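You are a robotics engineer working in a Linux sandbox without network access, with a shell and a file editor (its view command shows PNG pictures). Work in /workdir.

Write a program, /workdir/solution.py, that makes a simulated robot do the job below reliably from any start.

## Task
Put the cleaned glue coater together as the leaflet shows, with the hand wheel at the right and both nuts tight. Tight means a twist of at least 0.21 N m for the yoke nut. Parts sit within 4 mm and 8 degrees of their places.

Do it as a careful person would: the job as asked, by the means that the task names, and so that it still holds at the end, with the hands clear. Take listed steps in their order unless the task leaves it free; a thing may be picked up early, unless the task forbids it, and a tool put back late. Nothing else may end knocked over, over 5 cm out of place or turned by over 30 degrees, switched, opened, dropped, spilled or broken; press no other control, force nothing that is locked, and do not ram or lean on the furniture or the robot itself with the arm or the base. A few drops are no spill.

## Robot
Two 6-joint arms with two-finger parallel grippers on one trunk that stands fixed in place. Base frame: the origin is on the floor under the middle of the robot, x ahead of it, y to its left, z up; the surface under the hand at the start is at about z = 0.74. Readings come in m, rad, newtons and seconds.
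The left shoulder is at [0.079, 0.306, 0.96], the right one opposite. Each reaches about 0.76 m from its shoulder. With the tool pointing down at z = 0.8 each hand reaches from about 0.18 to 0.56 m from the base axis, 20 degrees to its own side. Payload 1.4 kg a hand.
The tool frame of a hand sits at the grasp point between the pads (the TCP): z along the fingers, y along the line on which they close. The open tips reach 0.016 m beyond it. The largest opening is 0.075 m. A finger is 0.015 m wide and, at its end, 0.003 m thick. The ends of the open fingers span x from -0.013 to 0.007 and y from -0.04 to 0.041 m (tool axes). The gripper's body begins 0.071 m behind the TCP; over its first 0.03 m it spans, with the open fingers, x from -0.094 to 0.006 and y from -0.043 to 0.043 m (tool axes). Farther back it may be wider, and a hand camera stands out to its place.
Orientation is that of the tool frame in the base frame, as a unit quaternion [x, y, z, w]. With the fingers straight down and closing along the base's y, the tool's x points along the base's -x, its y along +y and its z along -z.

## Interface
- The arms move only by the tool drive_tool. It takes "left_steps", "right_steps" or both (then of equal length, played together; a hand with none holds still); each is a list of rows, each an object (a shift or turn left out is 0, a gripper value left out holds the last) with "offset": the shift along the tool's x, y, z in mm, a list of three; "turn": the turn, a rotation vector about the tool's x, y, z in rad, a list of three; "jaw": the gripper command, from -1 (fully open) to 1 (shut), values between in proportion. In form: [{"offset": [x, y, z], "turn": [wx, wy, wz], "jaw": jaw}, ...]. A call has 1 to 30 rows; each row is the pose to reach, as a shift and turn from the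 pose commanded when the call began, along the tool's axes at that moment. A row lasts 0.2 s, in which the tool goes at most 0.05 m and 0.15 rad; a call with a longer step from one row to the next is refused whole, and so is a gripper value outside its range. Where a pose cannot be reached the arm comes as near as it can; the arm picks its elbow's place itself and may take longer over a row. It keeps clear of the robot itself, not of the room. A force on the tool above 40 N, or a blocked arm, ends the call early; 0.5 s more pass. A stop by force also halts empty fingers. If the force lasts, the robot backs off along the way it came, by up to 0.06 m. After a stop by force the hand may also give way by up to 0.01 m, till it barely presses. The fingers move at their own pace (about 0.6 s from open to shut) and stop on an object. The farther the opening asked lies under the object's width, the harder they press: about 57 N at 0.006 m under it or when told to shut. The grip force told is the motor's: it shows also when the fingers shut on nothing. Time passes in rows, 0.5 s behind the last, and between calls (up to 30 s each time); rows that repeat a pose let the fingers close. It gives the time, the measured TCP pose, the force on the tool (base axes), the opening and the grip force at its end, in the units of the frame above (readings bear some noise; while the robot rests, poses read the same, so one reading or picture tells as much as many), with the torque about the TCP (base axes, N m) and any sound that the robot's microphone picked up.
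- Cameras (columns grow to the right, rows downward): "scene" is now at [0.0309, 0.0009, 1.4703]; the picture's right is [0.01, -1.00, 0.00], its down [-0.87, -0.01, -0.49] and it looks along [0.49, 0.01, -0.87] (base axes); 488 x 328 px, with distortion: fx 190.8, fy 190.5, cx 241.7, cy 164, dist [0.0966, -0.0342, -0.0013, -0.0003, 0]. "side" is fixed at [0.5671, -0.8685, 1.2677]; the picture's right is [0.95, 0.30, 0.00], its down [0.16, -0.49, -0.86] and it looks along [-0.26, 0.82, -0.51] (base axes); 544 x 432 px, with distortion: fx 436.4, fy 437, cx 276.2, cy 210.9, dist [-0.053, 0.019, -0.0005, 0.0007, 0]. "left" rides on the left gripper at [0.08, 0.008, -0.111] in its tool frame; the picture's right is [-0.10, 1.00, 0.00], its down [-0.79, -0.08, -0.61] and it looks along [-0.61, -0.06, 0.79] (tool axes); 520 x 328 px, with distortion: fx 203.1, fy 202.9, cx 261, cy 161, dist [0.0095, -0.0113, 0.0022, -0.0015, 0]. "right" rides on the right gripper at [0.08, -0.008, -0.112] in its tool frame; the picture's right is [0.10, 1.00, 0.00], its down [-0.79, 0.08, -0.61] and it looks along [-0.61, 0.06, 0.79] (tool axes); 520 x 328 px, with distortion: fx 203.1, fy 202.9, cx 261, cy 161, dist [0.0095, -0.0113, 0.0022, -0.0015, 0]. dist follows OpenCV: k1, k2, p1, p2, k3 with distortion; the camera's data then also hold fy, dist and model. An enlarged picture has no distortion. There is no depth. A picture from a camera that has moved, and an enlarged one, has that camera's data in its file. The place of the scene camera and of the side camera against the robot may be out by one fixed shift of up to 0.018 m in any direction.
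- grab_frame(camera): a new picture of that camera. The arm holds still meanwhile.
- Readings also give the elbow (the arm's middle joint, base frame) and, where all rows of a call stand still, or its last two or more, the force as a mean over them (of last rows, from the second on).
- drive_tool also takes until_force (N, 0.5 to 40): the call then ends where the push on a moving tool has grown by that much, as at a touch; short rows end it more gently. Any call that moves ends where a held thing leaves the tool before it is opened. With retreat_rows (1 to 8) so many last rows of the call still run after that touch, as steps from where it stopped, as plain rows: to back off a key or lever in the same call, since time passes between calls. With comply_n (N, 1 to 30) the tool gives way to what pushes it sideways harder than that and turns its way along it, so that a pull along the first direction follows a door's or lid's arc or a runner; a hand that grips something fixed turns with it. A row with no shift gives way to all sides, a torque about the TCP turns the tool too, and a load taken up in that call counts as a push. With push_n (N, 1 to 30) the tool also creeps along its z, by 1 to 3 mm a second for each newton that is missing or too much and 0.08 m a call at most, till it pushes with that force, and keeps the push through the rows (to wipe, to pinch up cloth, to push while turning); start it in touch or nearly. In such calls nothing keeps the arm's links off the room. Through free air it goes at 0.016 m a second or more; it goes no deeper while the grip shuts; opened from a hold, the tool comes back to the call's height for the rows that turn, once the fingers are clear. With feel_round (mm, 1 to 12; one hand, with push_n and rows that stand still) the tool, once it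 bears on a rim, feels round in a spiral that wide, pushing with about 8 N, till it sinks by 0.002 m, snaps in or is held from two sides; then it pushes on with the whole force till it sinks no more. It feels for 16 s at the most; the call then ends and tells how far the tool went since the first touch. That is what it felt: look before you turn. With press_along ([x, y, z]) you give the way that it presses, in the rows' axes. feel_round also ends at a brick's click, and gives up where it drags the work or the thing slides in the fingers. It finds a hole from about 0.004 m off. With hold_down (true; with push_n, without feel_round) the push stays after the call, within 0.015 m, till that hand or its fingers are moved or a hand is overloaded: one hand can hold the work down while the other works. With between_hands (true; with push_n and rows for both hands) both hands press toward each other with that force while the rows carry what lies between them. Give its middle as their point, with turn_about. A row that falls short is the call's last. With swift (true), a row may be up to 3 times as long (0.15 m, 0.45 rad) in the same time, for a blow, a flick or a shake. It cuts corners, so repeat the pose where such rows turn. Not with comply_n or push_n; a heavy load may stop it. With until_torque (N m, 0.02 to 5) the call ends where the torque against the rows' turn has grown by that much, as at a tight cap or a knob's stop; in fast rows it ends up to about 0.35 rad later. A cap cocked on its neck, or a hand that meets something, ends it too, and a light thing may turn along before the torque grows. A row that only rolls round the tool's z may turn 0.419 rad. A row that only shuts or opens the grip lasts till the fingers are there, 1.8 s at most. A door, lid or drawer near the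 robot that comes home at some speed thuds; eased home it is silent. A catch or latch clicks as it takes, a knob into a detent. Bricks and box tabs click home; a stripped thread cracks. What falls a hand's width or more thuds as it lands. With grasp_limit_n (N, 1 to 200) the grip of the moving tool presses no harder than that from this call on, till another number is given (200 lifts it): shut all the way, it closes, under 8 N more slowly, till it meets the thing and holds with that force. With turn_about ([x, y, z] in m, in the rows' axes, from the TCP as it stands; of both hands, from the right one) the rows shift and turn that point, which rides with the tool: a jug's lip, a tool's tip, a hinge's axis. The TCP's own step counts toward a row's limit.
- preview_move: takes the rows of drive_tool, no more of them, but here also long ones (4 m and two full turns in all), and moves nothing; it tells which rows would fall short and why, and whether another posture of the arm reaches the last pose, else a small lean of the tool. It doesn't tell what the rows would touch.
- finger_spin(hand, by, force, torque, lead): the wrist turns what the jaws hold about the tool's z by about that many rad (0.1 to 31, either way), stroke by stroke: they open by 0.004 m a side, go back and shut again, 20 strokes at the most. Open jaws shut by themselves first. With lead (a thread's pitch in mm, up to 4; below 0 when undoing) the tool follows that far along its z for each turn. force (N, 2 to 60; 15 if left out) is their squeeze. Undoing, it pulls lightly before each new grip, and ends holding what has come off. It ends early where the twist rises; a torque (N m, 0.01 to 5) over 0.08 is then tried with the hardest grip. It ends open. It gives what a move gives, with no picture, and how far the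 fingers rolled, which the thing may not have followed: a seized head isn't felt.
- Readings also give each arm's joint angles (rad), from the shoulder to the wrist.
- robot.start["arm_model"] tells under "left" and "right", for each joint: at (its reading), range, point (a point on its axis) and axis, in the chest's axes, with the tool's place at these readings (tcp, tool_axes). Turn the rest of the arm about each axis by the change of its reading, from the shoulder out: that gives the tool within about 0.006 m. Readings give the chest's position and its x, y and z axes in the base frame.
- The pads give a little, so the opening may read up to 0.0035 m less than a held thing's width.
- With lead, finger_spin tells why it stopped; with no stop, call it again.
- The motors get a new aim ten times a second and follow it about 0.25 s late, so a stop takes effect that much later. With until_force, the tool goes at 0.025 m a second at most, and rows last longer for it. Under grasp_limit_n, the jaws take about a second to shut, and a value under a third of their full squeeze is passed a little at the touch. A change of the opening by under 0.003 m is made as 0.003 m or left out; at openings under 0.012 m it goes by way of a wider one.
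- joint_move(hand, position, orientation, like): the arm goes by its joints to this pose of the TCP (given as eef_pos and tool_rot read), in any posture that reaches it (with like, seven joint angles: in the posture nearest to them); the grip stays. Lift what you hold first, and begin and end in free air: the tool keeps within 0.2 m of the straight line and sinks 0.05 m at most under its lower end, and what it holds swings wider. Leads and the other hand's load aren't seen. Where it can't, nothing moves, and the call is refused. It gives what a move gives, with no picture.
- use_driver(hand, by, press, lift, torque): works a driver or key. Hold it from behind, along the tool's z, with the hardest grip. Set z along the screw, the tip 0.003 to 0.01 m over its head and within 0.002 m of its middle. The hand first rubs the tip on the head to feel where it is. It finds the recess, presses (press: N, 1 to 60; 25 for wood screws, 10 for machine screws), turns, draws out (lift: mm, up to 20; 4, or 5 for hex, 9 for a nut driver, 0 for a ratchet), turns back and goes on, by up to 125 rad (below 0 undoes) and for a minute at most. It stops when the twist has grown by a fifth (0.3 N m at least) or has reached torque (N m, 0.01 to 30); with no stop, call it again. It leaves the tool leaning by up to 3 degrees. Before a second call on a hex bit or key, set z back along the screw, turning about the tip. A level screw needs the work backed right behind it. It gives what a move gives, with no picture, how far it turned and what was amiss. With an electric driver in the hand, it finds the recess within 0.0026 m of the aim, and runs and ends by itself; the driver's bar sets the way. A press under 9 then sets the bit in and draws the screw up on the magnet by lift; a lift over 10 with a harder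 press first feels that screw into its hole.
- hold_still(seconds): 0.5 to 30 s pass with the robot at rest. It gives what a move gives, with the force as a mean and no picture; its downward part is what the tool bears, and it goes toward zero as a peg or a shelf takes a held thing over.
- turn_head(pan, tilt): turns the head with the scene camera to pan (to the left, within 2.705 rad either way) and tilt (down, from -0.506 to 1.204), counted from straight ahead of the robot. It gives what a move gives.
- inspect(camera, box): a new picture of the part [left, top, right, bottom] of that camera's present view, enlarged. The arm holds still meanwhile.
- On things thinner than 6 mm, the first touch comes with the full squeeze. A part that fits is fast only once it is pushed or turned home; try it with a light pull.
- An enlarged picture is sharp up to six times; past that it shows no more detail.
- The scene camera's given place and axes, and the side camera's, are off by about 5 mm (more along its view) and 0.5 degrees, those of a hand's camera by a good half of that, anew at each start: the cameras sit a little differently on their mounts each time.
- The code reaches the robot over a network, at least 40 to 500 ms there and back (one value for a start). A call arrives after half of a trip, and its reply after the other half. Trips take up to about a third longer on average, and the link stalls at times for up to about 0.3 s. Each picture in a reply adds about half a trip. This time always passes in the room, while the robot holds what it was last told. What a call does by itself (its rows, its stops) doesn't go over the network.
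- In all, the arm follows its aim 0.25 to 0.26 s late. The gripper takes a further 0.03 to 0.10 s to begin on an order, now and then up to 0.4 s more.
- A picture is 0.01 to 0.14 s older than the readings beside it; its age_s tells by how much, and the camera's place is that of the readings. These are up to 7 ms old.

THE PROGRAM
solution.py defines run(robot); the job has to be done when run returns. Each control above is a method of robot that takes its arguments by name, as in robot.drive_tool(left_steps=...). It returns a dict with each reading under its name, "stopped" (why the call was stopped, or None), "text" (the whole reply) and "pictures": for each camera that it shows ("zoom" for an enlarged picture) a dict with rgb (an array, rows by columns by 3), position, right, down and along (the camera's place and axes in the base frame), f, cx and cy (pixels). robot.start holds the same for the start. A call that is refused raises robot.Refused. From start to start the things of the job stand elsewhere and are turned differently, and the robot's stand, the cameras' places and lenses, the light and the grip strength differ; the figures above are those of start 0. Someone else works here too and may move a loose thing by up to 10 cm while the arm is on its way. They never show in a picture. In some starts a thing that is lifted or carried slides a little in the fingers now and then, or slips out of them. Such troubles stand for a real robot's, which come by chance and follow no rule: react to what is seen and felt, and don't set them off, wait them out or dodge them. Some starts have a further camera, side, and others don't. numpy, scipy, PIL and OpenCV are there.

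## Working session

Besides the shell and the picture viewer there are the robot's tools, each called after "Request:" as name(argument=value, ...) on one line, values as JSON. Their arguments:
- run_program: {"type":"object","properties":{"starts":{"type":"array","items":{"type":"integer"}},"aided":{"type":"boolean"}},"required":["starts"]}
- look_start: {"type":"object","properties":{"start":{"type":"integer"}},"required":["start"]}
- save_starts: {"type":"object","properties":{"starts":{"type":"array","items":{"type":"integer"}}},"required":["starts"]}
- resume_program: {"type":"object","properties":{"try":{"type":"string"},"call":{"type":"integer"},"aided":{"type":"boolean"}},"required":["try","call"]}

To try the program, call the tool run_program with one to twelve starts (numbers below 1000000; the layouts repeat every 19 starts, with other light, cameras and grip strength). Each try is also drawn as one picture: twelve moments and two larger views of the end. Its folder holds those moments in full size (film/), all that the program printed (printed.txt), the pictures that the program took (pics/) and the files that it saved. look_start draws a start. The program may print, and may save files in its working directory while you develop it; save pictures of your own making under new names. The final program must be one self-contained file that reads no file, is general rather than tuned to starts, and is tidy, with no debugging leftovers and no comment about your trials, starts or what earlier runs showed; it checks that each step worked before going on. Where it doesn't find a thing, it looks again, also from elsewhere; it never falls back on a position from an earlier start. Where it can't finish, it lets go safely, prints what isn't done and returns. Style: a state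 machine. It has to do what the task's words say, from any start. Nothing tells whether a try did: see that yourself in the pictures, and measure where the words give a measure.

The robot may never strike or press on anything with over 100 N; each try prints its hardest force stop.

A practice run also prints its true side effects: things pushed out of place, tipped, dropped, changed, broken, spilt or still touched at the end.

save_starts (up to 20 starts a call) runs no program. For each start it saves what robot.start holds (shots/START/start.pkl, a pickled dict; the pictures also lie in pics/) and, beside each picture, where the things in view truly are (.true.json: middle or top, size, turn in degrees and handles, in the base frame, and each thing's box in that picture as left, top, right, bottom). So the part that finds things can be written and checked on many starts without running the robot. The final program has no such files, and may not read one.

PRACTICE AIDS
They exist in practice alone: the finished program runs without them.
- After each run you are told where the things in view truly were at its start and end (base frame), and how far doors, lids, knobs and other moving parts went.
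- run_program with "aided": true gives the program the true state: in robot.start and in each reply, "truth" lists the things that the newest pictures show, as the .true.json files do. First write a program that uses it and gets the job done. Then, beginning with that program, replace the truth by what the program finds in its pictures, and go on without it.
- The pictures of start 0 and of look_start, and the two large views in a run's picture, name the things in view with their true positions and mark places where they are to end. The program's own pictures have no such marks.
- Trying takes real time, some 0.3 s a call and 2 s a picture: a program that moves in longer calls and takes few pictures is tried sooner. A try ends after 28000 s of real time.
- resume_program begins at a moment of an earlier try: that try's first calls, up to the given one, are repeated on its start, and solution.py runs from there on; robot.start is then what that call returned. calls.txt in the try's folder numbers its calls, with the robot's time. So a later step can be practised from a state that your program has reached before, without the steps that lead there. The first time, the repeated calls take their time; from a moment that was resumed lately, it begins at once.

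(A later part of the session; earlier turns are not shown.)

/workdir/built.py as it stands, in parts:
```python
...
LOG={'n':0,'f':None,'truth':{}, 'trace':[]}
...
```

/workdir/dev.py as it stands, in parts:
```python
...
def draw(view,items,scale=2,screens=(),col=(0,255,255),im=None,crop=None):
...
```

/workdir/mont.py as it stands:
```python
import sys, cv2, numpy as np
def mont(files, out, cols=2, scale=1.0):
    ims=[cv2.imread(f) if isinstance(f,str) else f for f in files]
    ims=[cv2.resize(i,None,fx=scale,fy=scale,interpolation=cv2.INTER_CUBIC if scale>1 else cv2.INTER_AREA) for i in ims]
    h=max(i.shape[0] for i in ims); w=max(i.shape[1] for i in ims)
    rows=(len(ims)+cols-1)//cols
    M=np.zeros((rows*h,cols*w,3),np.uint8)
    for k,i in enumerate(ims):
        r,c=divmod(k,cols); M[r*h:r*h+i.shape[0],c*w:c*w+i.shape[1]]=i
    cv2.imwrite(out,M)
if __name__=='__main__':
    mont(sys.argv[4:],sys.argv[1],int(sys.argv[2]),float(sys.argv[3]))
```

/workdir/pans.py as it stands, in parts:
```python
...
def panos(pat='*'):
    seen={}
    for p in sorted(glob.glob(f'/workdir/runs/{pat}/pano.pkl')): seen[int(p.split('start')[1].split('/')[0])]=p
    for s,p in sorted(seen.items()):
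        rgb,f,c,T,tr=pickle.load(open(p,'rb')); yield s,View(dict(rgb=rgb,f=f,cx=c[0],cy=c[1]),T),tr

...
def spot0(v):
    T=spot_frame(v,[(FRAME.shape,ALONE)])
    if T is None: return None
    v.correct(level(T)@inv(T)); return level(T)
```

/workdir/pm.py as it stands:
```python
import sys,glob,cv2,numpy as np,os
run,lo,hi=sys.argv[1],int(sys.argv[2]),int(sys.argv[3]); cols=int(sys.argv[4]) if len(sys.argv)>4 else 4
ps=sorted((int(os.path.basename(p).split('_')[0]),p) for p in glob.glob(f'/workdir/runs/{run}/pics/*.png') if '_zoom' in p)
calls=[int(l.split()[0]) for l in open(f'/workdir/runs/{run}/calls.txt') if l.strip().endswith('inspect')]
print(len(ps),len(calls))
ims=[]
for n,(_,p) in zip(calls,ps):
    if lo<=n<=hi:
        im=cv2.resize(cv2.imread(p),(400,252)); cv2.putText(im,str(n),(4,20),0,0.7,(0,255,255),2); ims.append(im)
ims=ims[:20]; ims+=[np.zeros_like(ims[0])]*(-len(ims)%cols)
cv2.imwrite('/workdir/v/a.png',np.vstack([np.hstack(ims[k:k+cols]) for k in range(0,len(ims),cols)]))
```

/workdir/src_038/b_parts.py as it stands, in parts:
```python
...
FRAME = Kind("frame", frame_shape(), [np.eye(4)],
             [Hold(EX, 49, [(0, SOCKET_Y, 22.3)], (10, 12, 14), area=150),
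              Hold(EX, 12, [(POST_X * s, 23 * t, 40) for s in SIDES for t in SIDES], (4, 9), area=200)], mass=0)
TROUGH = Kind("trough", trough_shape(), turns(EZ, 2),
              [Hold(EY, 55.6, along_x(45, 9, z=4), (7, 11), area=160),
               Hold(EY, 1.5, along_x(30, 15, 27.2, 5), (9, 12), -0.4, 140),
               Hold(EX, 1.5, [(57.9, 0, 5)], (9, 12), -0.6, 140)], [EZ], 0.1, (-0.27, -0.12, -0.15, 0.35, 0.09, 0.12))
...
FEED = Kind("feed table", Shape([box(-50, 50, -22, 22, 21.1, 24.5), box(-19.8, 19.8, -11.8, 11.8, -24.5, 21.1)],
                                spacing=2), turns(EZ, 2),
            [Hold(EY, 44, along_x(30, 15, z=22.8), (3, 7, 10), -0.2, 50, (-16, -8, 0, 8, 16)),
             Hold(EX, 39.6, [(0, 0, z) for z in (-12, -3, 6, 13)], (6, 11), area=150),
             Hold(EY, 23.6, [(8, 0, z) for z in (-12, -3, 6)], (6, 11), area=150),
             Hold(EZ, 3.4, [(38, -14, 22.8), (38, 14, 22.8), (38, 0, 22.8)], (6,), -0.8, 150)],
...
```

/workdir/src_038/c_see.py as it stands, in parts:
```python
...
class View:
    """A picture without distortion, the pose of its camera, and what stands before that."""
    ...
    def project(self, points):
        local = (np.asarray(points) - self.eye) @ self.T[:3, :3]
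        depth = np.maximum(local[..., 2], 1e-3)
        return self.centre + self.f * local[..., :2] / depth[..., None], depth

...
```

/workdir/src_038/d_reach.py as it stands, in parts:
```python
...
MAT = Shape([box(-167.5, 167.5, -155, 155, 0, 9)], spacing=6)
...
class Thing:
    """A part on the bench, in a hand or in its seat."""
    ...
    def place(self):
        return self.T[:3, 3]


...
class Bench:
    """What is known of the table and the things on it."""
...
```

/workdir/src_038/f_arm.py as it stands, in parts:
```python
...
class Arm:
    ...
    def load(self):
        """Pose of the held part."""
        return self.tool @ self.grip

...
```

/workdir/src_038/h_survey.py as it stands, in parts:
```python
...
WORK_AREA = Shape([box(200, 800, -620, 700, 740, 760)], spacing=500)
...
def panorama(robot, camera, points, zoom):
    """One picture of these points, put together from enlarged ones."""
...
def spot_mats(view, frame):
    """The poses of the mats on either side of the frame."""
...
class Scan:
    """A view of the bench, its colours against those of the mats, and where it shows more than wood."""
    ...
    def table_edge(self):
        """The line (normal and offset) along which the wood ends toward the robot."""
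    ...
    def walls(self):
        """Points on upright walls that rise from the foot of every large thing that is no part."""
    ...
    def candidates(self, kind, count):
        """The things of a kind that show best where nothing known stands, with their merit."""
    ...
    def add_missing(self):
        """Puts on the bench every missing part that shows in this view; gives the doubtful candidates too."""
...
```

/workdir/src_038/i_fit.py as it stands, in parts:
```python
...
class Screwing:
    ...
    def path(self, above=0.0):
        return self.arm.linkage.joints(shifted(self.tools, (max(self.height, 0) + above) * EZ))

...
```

```bash
cd /workdir; ls runs/040_start132/pics | head -50; cat runs/040_start132/pics/$(ls runs/040_start132/pics | grep zoom.json | head -1); cat det.py; cat pans.py; cat dev.py; cat final.py
```

```text
000_left.json
000_left.png
000_right.json
000_right.png
000_scene.json
000_scene.png
000_side.json
000_side.png
008_scene.json
008_scene.png
009_zoom.json
009_zoom.png
010_zoom.json
010_zoom.png
011_zoom.json
011_zoom.png
012_zoom.json
012_zoom.png
013_zoom.json
013_zoom.png
014_zoom.json
014_zoom.png
015_zoom.json
015_zoom.png
016_zoom.json
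016_zoom.png
017_zoom.json
017_zoom.png
018_zoom.json
018_zoom.png
019_zoom.json
019_zoom.png
020_zoom.json
020_zoom.png
021_zoom.json
021_zoom.png
022_zoom.json
022_zoom.png
023_zoom.json
023_zoom.png
027_zoom.json
027_zoom.png
029_zoom.json
029_zoom.png
032_zoom.json
032_zoom.png
035_zoom.json
035_zoom.png
039_zoom.json
039_zoom.png
{"position": [0.0353, 0.0025, 1.4747], "right": [0.031, -0.9995, 0.0], "down": [-0.8405, -0.0261, -0.5413], "along": [0.541, 0.0168, -0.8409], "f": 1159.3, "cx": 1178.1, "cy": 393.2, "age_s": 0.036}from pans import *
import dev
verbose='-v' in sys.argv; want=[int(a) for a in sys.argv[1:] if a.isdigit()]
if verbose: LOG['f']=sys.stdout
for s,v,tr in panos():
    if want and s not in want: continue
    t0=time.time(); F=spot0(v)
    if F is None: print(s,'NO FRAME'); continue
    b=Bench(Thing(FRAME,F)); b.mats=spot_mats(v,F); t1=time.time()
    sc=Scan(v,b); b.front=sc.table_edge(); sc.add_missing(); W=sc.walls(); t2=time.time()
    TF=tp([t for t in tr if t['name']=='coater frame'][0])[1]; M=F@inv(level(TF))
    out=[]
    for t in tr:
        k=KINDS.get(t['name'])
        if k in (None,FRAME): continue
        e=[norm(apply(x.T,(k.shape.low+k.shape.high)/2)-apply(M,np.array(t['centre'])))/MM for x in b.things if x.kind is k]
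        if min(e,default=99)>7: out.append(f"{t['name']} {min(e,default=99):.0f} at {t['centre']} tilt {t['tilt']}")
    print(s,'frame %.1f deg'%(wrap(yaw_of(F)-yaw_of(TF))/DEG),'front %.0f mm %.1f deg'%(1000*b.inside(b.mats[0][:3,3]),(np.arctan2(b.front[1],b.front[0])-yaw_of(b.mats[0]))/DEG),len(b.things),'t %.0f %.0f'%(t1-t0,t2-t1),out,flush=True)
    im=draw(v,[(t.kind.shape,t.T) for t in b.things]+[(MAT,m) for m in b.mats],1)
    for p in v.project(W[W[:,2]<.745])[0]: cv2.circle(im,tuple(p.astype(int)),3,(0,0,255),-1)
    y=np.array([-.5,.5]); L=v.project(np.c_[(-b.front[2]-b.front[1]*y)/b.front[0],y,[.74,.74]])[0].astype(int); cv2.line(im,tuple(L[0]),tuple(L[1]),(255,0,0),2)
    cv2.imwrite(f'v/det{s}.png',im); cv2.imwrite(f'v/odd{s}.png',(sc.odd*255).astype(np.uint8))
from dev import *
def panos(pat='*'):
    seen={}
    for p in sorted(glob.glob(f'/workdir/runs/{pat}/pano.pkl')): seen[int(p.split('start')[1].split('/')[0])]=p
    for s,p in sorted(seen.items()):
        rgb,f,c,T,tr=pickle.load(open(p,'rb')); yield s,View(dict(rgb=rgb,f=f,cx=c[0],cy=c[1]),T),tr

def load_bench(s):
    things,mats,fx,front=pickle.load(open(f'/workdir/bench/{s}.pkl','rb')); K={k.name:k for k in KINDS.values()}
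    b=Bench(Thing(FRAME,things[0][1])); b.things+=[Thing(K[n],T) for n,T in things[1:]]; b.mats,b.fixtures,b.front=mats,fx,front
    return b
def spot0(v):
    T=spot_frame(v,[(FRAME.shape,ALONE)])
    if T is None: return None
    v.correct(level(T)@inv(T)); return level(T)
import glob,sys,pickle,json
_src=''.join(open(f).read() for f in sorted(glob.glob('/workdir/src/[a-z]_*.py')))
open('/workdir/built.py','w').write(_src)
exec(compile(_src,'/workdir/built.py','exec'),globals())
from mont import mont
from lg import load,pic
def draw(view,items,scale=2,screens=(),col=(0,255,255),im=None,crop=None):
    if im is None: im=cv2.resize(cv2.cvtColor(view.rgb,cv2.COLOR_RGB2BGR),None,fx=scale,fy=scale,interpolation=cv2.INTER_CUBIC)
    allp=[]
    for k,(shape,T) in enumerate(items):
        e=Edges(view,shape,T,list(screens)+[(s,p,-0.15e-3) for j,(s,p) in enumerate(items) if j!=k],most=None)
        for p in e.pixels: cv2.circle(im,tuple(int(round(v*8)) for v in ((p+0.5)*scale-0.5)),6,col,-1,cv2.LINE_AA,3)
        allp+=list(e.pixels)
    if crop and allp:
        a=np.array(allp)*scale; lo=np.maximum(a.min(0)-crop,0).astype(int); hi=(a.max(0)+crop).astype(int)
        im=im[lo[1]:hi[1],lo[0]:hi[0]]
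    return im
def tpose(t): return pose(t['centre'],rot(EZ*t['yaw']*DEG))
if __name__=='__main__': open('/workdir/solution.py','w').write(_src.replace('UNTIL=99999','UNTIL='+(sys.argv[3:] or ['99999'])[0]).replace('RESUME=None','RESUME=%r'%('/workdir/runs/%s/ck_%s.pkl'%tuple(sys.argv[1:3]) if len(sys.argv)>2 else None)))
"""Builds the delivered file: the sources without the development harness and its calls."""
import glob,re,ast,sys
src=''.join(open(f).read() for f in sorted(glob.glob('/workdir/src/[a-j]_*.py')))
lines=[l for l in src.split('\n') if not re.match(r'\s*(note|checkpoint)\(',l) and l.strip()!='a = self.offset']
src='\n'.join(lines).replace('    def run(self, state=State.SURVEY):\n','    def run(self):\n        state = State.SURVEY\n')
src=src.rstrip('\n')+'\n\n\ndef run(robot):\n    Job(robot).run()\n'
tree=ast.parse(src)
assert not re.search(r'\bnote\(|\bmm\(|checkpoint|open\(|pickle|truth',src)
for k,l in enumerate(src.split('\n')):
    if len(l)>120: print('long',k+1,len(l),l.strip()[:60])
import collections
names=collections.Counter(re.findall(r'[A-Za-z_][A-Za-z_0-9]*',src))
defs=set()
for n in ast.walk(tree):
    if isinstance(n,(ast.FunctionDef,ast.ClassDef)): defs.add(n.name)
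    if isinstance(n,ast.Name) and isinstance(n.ctx,ast.Store): defs.add(n.id)
    if isinstance(n,ast.Attribute) and isinstance(n.ctx,ast.Store): defs.add(n.attr)
    if isinstance(n,ast.arg): defs.add(n.arg)
print('once:',sorted(d for d in defs if names[d]==1))
loads={n.attr for n in ast.walk(tree) if isinstance(n,ast.Attribute) and isinstance(n.ctx,ast.Load)}
print('attr never read:',sorted({n.attr for n in ast.walk(tree) if isinstance(n,ast.Attribute) and isinstance(n.ctx,ast.Store)}-loads))
for f in ast.walk(tree):
    if isinstance(f,ast.FunctionDef):
        st={n.id for n in ast.walk(f) if isinstance(n,ast.Name) and isinstance(n.ctx,ast.Store)}|{a.arg for a in f.args.args}
        ld={n.id for n in ast.walk(f) if isinstance(n,ast.Name) and isinstance(n.ctx,ast.Load)}
        if st-ld-{'_','self'}: print('unused in',f.name,st-ld-{'_','self'})
open(sys.argv[1] if len(sys.argv)>1 else '/workdir/solution.py','w').write(src)
print(len(src.split('\n')),'lines')
```

```bash
cd /workdir; python3 pm.py 040_start132 283 335 4
```

```text
284 284
```

View /workdir/v/a.png

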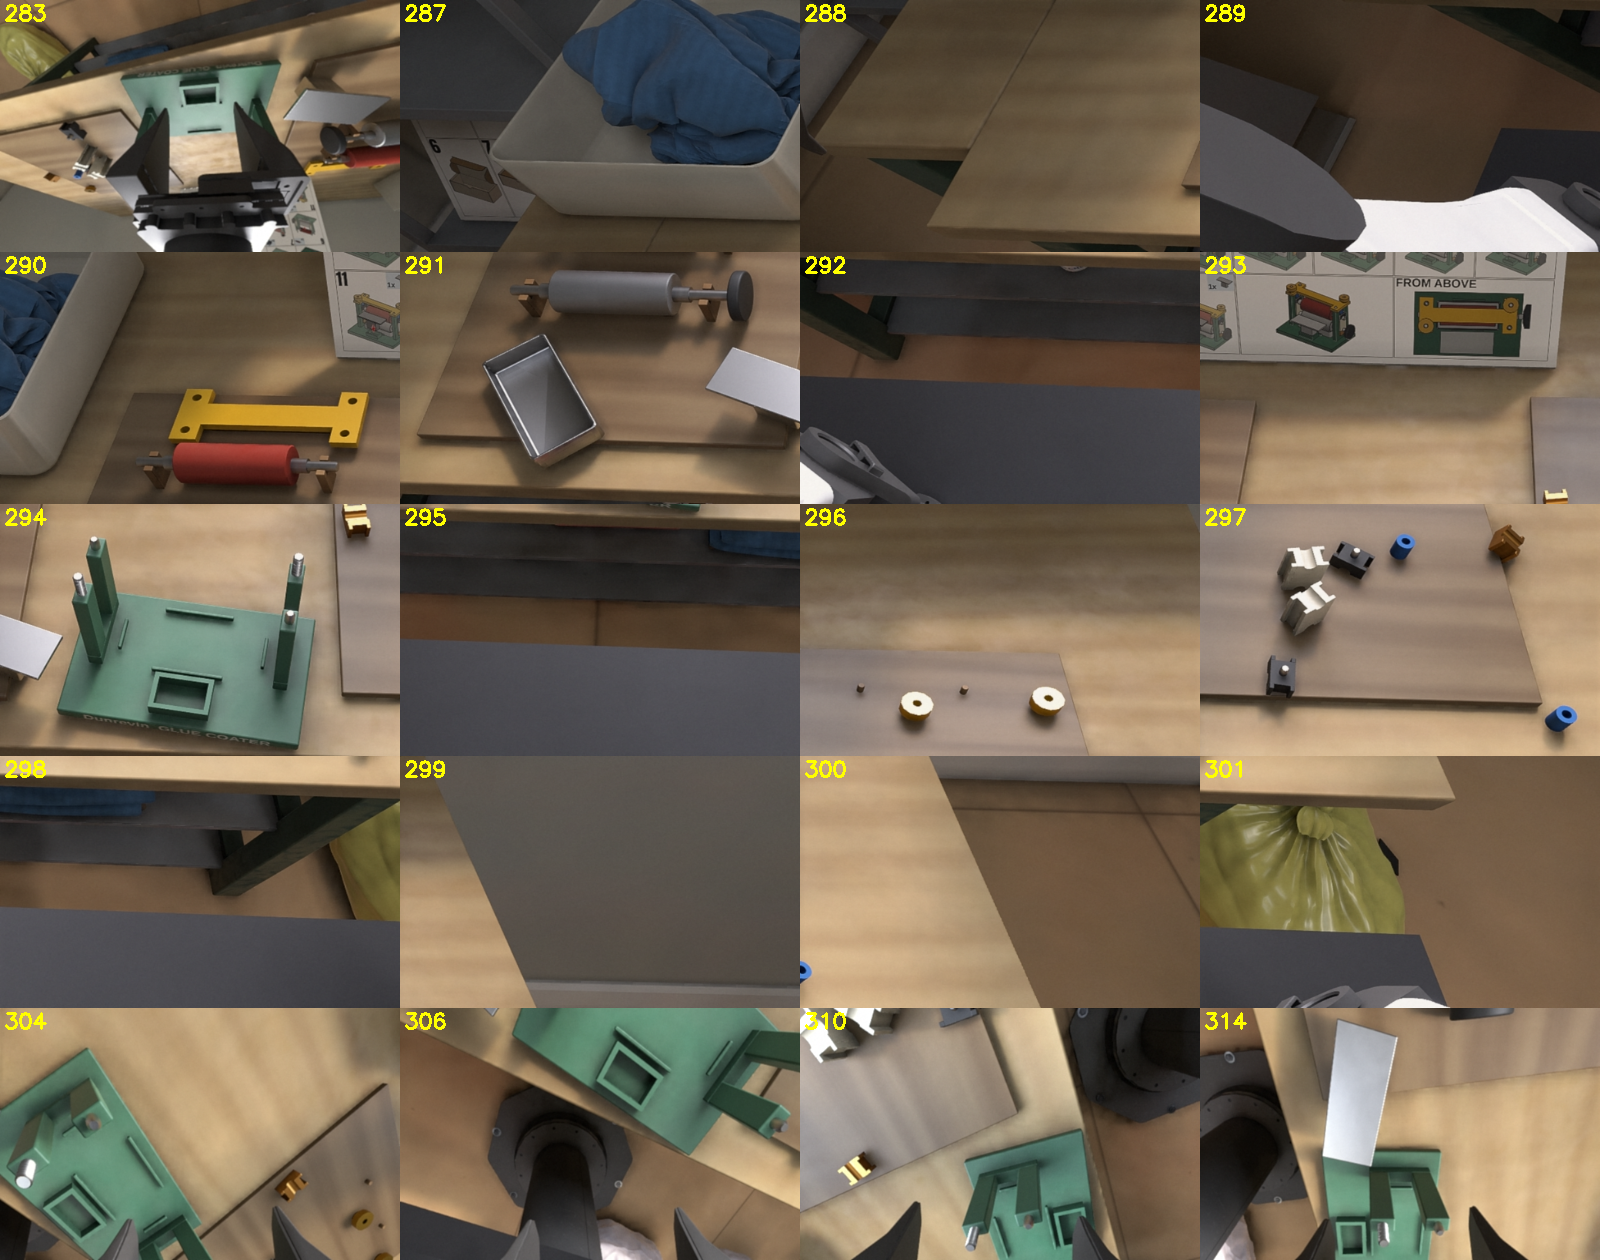

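```bash
cd /workdir; cat > rp.py <<'E'
"""Rebuilds the head's panoramas of an unaided run from its saved pictures."""
from pans import *
import os
class Replay:
    def __init__(s,run,first):
        ps=sorted((int(os.path.basename(p).split('_')[0]),p) for p in glob.glob(f'/workdir/runs/{run}/pics/*_zoom.png'))
        calls=[int(l.split()[0]) for l in open(f'/workdir/runs/{run}/calls.txt') if l.strip().endswith('inspect')]
        s.q=[p for n,(_,p) in zip(calls,ps) if n>=first]
    def inspect(s,**kw): return {'pictures':{'zoom':picture(s.q.pop(0))}}
def picture(p):
    d=json.load(open(p[:-4]+'.json')); d['rgb']=cv2.cvtColor(cv2.imread(p),cv2.COLOR_BGR2RGB); return d
def pano(run,first=0):
    cam=View(picture(sorted(glob.glob(f'/workdir/runs/{run}/pics/*_scene.png'))[1]))
    return panorama(Replay(run,first),cam,WORK_AREA.corners,5)
if __name__=='__main__':
    LOG['f']=sys.stdout
    v=pano(sys.argv[1]); F=spot0(v)
    b=Bench(Thing(FRAME,F)); b.mats=spot_mats(v,F)
    sc=Scan(v,b); b.front=sc.table_edge(); unk=sc.unknown.copy(); sc.add_missing(); W=sc.walls()
    im=draw(v,[(t.kind.shape,t.T) for t in b.things]+[(MAT,m) for m in b.mats],1)
    for p in v.project(W[W[:,2]<.745])[0]: cv2.circle(im,tuple(p.astype(int)),3,(0,0,255),-1)
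    y=np.array([-.5,.5]); L=v.project(np.c_[(-b.front[2]-b.front[1]*y)/b.front[0],y,[.74,.74]])[0].astype(int); cv2.line(im,tuple(L[0]),tuple(L[1]),(255,0,0),2)
    o=np.dstack([sc.odd*255,sc.odd*255*(1-sc.bulk),unk*80+sc.odd*175]).astype(np.uint8)
    cv2.imwrite('v/a.png',cv2.resize(np.vstack([im,o]),None,fx=0.7,fy=0.7,interpolation=cv2.INTER_AREA))
E
time python3 rp.py 040_start132
```

```text
0 spot frame 0.75 [0.585 0.025 0.763] -99.25
0 mat 0.76 [ 0.529 -0.252  0.741] -0.12
0 mat 0.65 [0.52  0.337 0.738] -0.43
0   candidate rubber roller 0.95 0.71 0.68 0.2 [0.57  0.346 0.777]
0   candidate yoke 1.16 0.85 0.74 0.12 [0.643 0.336 0.762]
0   candidate steel roller 0.99 0.72 0.66 0.12 [0.49  0.347 0.776]
0   candidate trough 0.94 0.71 0.67 0.2 [0.386 0.39  0.759]
0   candidate feed table 0.96 0.85 0.63 0.44 [0.373 0.37  0.777]
0 found yoke 1.16 [0.643 0.336 0.762]
0 found steel roller 0.99 [0.49  0.347 0.776]
0 found feed table 0.96 [0.373 0.37  0.777]
0 found rubber roller 0.95 [0.57  0.346 0.777]
0   candidate trough 0.22 0.21 0.2 0.18 [ 0.452 -0.213  0.76 ]
0   candidate trough 0.18 0.36 0.07 0.06 [ 0.327 -0.152  0.755]
0   candidate trough 0.5 0.36 0.28 0.02 [0.403 0.197 0.76 ]
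0   candidate trough 0.92 0.69 0.67 0.21 [0.386 0.389 0.76 ]
0   candidate trough 0.19 0.25 0.16 0.15 [ 0.411 -0.229  0.76 ]
0   candidate trough 0.5 0.36 0.28 0.02 [0.403 0.197 0.76 ]
0   candidate trough 0.25 0.18 0.22 0.08 [ 0.469 -0.223  0.76 ]
0   candidate trough 0.15 0.17 0.17 0.14 [ 0.449 -0.255  0.76 ]
0   candidate sleeve 1.07 0.78 0.61 0.01 [ 0.347 -0.417  0.75 ]
0   candidate sleeve 1.1 0.83 0.62 0.07 [ 0.517 -0.317  0.759]
0   candidate middle bearing 0.61 0.58 0.35 0.29 [ 0.44  -0.219  0.77 ]
0   candidate middle bearing 0.58 0.54 0.34 0.25 [ 0.483 -0.221  0.77 ]
0   candidate middle bearing 0.3 0.21 0.29 0.1 [ 0.624 -0.377  0.765]
0   candidate middle bearing 0.34 0.21 0.28 0.02 [ 0.61  -0.242  0.759]
0   candidate middle bearing 0.38 0.33 0.2 0.09 [ 0.485 -0.258  0.77 ]
0   candidate upper bearing 0.91 0.69 0.59 0.15 [ 0.378 -0.193  0.761]
0   candidate upper bearing 0.83 0.66 0.56 0.21 [ 0.502 -0.27   0.761]
0   candidate upper bearing 0.4 0.34 0.25 0.12 [ 0.455 -0.227  0.761]
0   candidate upper bearing 0.6 0.49 0.53 0.31 [0.348 0.39  0.757]
0   candidate upper bearing 0.71 0.53 0.57 0.22 [0.396 0.417 0.765]
0   candidate nut 0.52 0.59 0.25 0.37 [ 0.529 -0.103  0.765]
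0   candidate nut 0.86 0.79 0.36 0.22 [ 0.622 -0.377  0.757]
0   candidate nut 0.86 0.79 0.36 0.2 [ 0.612 -0.251  0.757]
0   candidate lower bearing 0.91 0.63 0.65 0.11 [ 0.527 -0.415  0.754]
0   candidate lower bearing 0.77 0.58 0.45 0.09 [ 0.545 -0.117  0.757]
0   candidate lower bearing 0.29 0.3 0.3 0.31 [ 0.612 -0.378  0.759]
0   candidate lower bearing 0.31 0.32 0.28 0.29 [ 0.604 -0.253  0.759]
0   candidate lower bearing 0.65 0.48 0.37 0.03 [0.563 0.264 0.765]
0 found sleeve 1.1 [ 0.517 -0.317  0.759]
0 found sleeve 1.07 [ 0.347 -0.417  0.75 ]
0 found upper bearing 0.91 [ 0.378 -0.193  0.761]
0 found lower bearing 0.91 [ 0.527 -0.415  0.754]
0 found nut 0.86 [ 0.612 -0.251  0.757]
0 found nut 0.86 [ 0.622 -0.377  0.757]
0   candidate middle bearing 0.58 0.54 0.34 0.25 [ 0.483 -0.221  0.77 ]
0   candidate middle bearing 0.38 0.33 0.2 0.09 [ 0.485 -0.258  0.77 ]
0   candidate middle bearing 0.61 0.58 0.35 0.29 [ 0.44  -0.219  0.77 ]
0   candidate middle bearing 0.01 0.34 0.05 0.32 [0.357 0.188 0.76 ]
0   candidate middle bearing 0.35 0.38 0.12 0.0 [ 0.531 -0.109  0.772]
0   candidate upper bearing 0.83 0.66 0.56 0.21 [ 0.502 -0.27   0.761]
0   candidate upper bearing 0.88 0.63 0.68 0.17 [0.409 0.423 0.765]
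0   candidate lower bearing 0.76 0.58 0.45 0.09 [ 0.545 -0.117  0.757]
0   candidate lower bearing 0.17 0.16 0.2 0.18 [0.484 0.256 0.765]
0   candidate lower bearing 0.41 0.29 0.34 0.12 [0.488 0.427 0.757]
0   candidate lower bearing 0.55 0.41 0.34 0.07 [0.563 0.424 0.765]
0 found upper bearing 0.83 [ 0.502 -0.27   0.761]
0 found lower bearing 0.77 [ 0.545 -0.117  0.757]
0   candidate middle bearing 0.61 0.58 0.35 0.29 [ 0.44  -0.219  0.77 ]
0   candidate middle bearing 0.61 0.54 0.34 0.2 [ 0.483 -0.221  0.77 ]
0   candidate middle bearing 0.23 0.25 0.37 0.48 [0.4   0.225 0.759]
0   candidate middle bearing 0.45 0.39 0.39 0.26 [0.401 0.163 0.753]
0   candidate middle bearing 0.63 0.59 0.41 0.33 [0.355 0.383 0.765]
0 found middle bearing 0.61 [ 0.44  -0.219  0.77 ]
0 found middle bearing 0.61 [ 0.483 -0.221  0.77 ]
real	0m28.928s
user	0m38.928s
sys	0m0.556s
```

View /workdir/v/a.png

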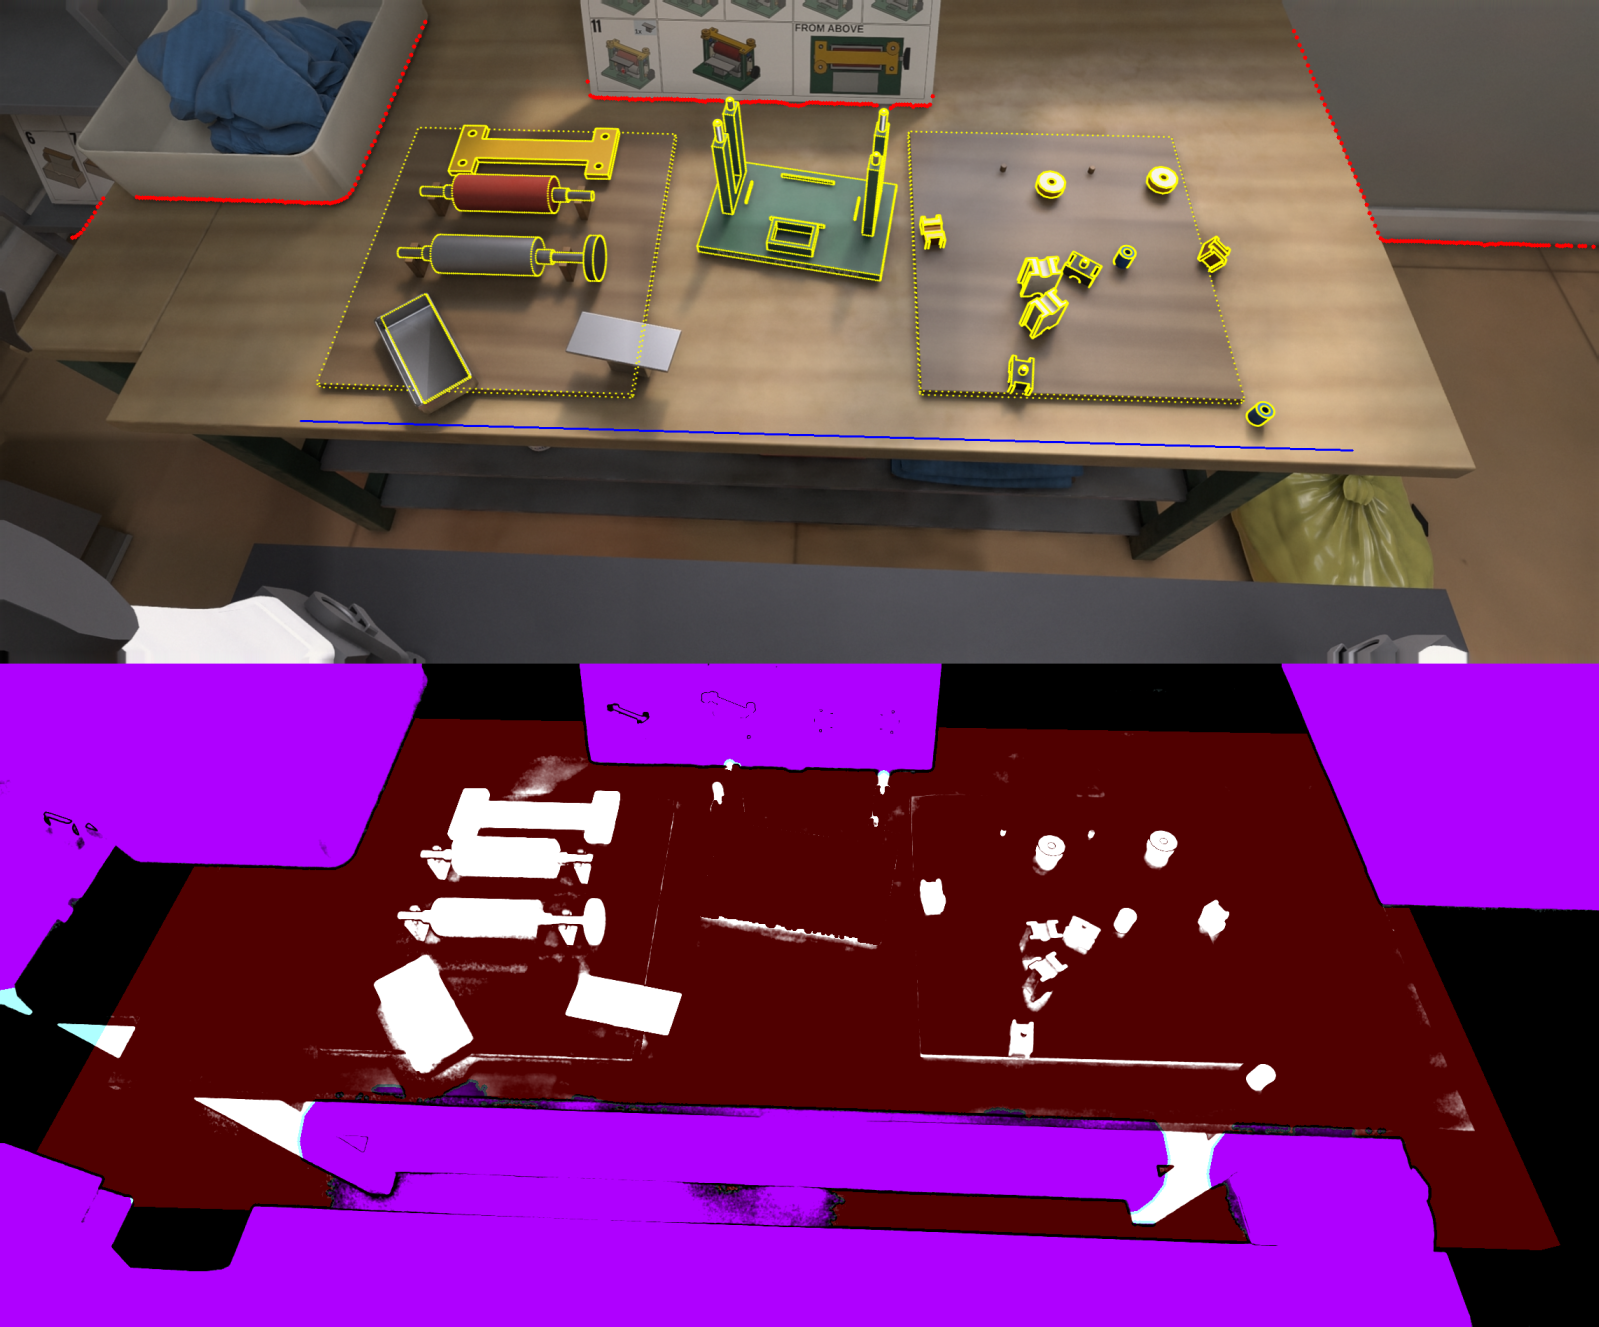

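```bash
cd /workdir; grep -n "LARGE_PARTS\|SMALL_PARTS" src/*.py | head -20; grep -n "def give_up" -A14 src/*.py; grep -n "def lacks" -A6 src/*.py; grep -n "def loose" -A6 src/d_reach.py src/e_plan.py src/b_parts.py; ls runs/*/pano.pkl | wc -l; ls runs/*/pano.pkl | sed 's/.*start//; s/\/.*//' | sort -n | uniq | tr '\n' ' '
cat > cross.py <<'E'
from rp import *
part=int(sys.argv[1])
items=[(s,v) for s,v,tr in panos()]
runs=sorted(glob.glob('runs/038_*')+glob.glob('runs/040_*'))
items+=[(int(r.split('start')[1]),r) for r in runs]
for s,v in items[part::2]:
    if isinstance(v,str): v=pano(os.path.basename(v))
    F=spot0(v)
    if F is None: print(s,'no frame'); continue
    b=Bench(Thing(FRAME,F)); b.mats=spot_mats(v,F)
    sc=Scan(v,b); b.front=sc.table_edge(); sc.SURE=9
    out=[]
    for k in (TROUGH,FEED):
        c=sorted(sc.candidates(k,0),key=lambda f:-f[0])
        out.append(k.name+' '+' '.join('%.2f@(%.2f,%.2f)'%(m,*t.place[:2]) for m,t in c[:3]))
    print(s,' | '.join(out),flush=True)
E
(OMP_NUM_THREADS=1 timeout 550 python3 cross.py 0 > v/cross0.txt &  OMP_NUM_THREADS=1 timeout 550 python3 cross.py 1 > v/cross1.txt; wait); cat v/cross0.txt v/cross1.txt | sort -n
```

```text
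src/b_parts.py:256:LARGE_PARTS, SMALL_PARTS = (RUBBER, YOKE, STEEL, TROUGH, FEED), (SLEEVE, MIDDLE, UPPER, NUT, LOWER)
src/d_reach.py:247:        return 1 + (kind in SMALL_PARTS) - sum(t.kind is kind for t in self.things)
src/h_survey.py:229:        for kinds in (LARGE_PARTS, SMALL_PARTS):
src/j_job.py:159:        legs = plan_fetch(bench, self.linkages, self.thing) if self.thing.kind in SMALL_PARTS else None
src/d_reach.py:249:    def give_up(self, thing):
src/d_reach.py-250-        """Forgets a loose part that a hand's camera did not find, and notes where that was."""
src/d_reach.py-251-        if thing in self.loose():
src/d_reach.py-252-            self.things.remove(thing)
src/d_reach.py-253-            self.misses.append(thing)
src/d_reach.py-254-
src/d_reach.py-255-    def inside(self, points):
src/d_reach.py-256-        """How far points lie behind the table's front edge."""
src/d_reach.py-257-        return points[..., :2] @ self.front[:2] + self.front[2]
src/d_reach.py-258-
src/d_reach.py-259-    def ground(self, points, swell=0.0):
src/d_reach.py-260-        """Height of the table or mat under points."""
src/d_reach.py-261-        height = np.full(np.shape(points)[:-1], TABLE_Z)
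src/d_reach.py-262-        for T in self.mats:
src/d_reach.py-263-            local = (points[..., :2] - T[:2, 3]) @ T[:2, :2]
src/d_reach.py:245:    def lacks(self, kind):
src/d_reach.py-246-        """How many parts of a kind are not accounted for."""
src/d_reach.py-247-        return 1 + (kind in SMALL_PARTS) - sum(t.kind is kind for t in self.things)
src/d_reach.py-248-
src/d_reach.py-249-    def give_up(self, thing):
src/d_reach.py-250-        """Forgets a loose part that a hand's camera did not find, and notes where that was."""
src/d_reach.py-251-        if thing in self.loose():
src/d_reach.py:238:    def loose(self, kind=None):
src/d_reach.py-239-        return [t for t in self.things[1:] if not t.seat and kind in (None, t.kind)]
src/d_reach.py-240-
src/d_reach.py-241-    def assembly(self):
src/d_reach.py-242-        """The shapes of the frame and of the parts in their seats, with their poses in the frame."""
src/d_reach.py-243-        return [(t.kind.shape, inv(self.frame.T) @ t.T) for t in self.things if t.seat or t is self.frame]
src/d_reach.py-244-
102
0 1 3 4 6 9 10 11 18 21 22 24 25 26 27 29 31 32 33 34 35 36 38 40 42 43 45 46 49 51 54 55 58 60 63 66 67 69 71 76 80 81 83 84 87 88 91 94 0 trough  | feed table 
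1 trough  | feed table 
3 trough  | feed table 
4 trough  | feed table 
6 trough  | feed table 
9 trough  | feed table 
10 trough  | feed table 
11 trough  | feed table 
18 trough  | feed table 
21 trough  | feed table 
22 trough  | feed table 
24 trough  | feed table 
25 trough  | feed table 
26 trough  | feed table 
27 trough  | feed table 
29 trough  | feed table 
31 trough  | feed table 
32 trough  | feed table 
33 trough  | feed table 
34 trough  | feed table 
35 trough  | feed table 
36 trough  | feed table 
38 trough  | feed table 
40 trough  | feed table 
42 trough  | feed table 
43 trough  | feed table 
45 trough  | feed table 
46 trough  | feed table 
49 trough  | feed table 
51 trough  | feed table 
54 trough  | feed table 
55 trough  | feed table 
58 trough  | feed table 
60 trough  | feed table 
63 trough  | feed table 
66 trough  | feed table 
67 trough  | feed table 
69 trough  | feed table 
71 trough  | feed table 
76 trough  | feed table 
80 trough  | feed table 
81 trough  | feed table 
83 trough  | feed table 
84 trough  | feed table 
87 trough  | feed table 
88 trough  | feed table 
91 trough  | feed table 
94 trough  | feed table 
95 trough  | feed table 
97 trough  | feed table 
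98 trough  | feed table 
101 trough  | feed table 
103 trough  | feed table 
104 trough  | feed table 
105 trough  | feed table 
107 trough  | feed table 
108 trough  | feed table 
109 trough  | feed table 
111 trough  | feed table 
112 trough  | feed table 
115 trough  | feed table 
118 trough  | feed table 
119 trough  | feed table 
121 trough  | feed table 
125 trough  | feed table 
129 trough  | feed table 
132 trough  | feed table 
```

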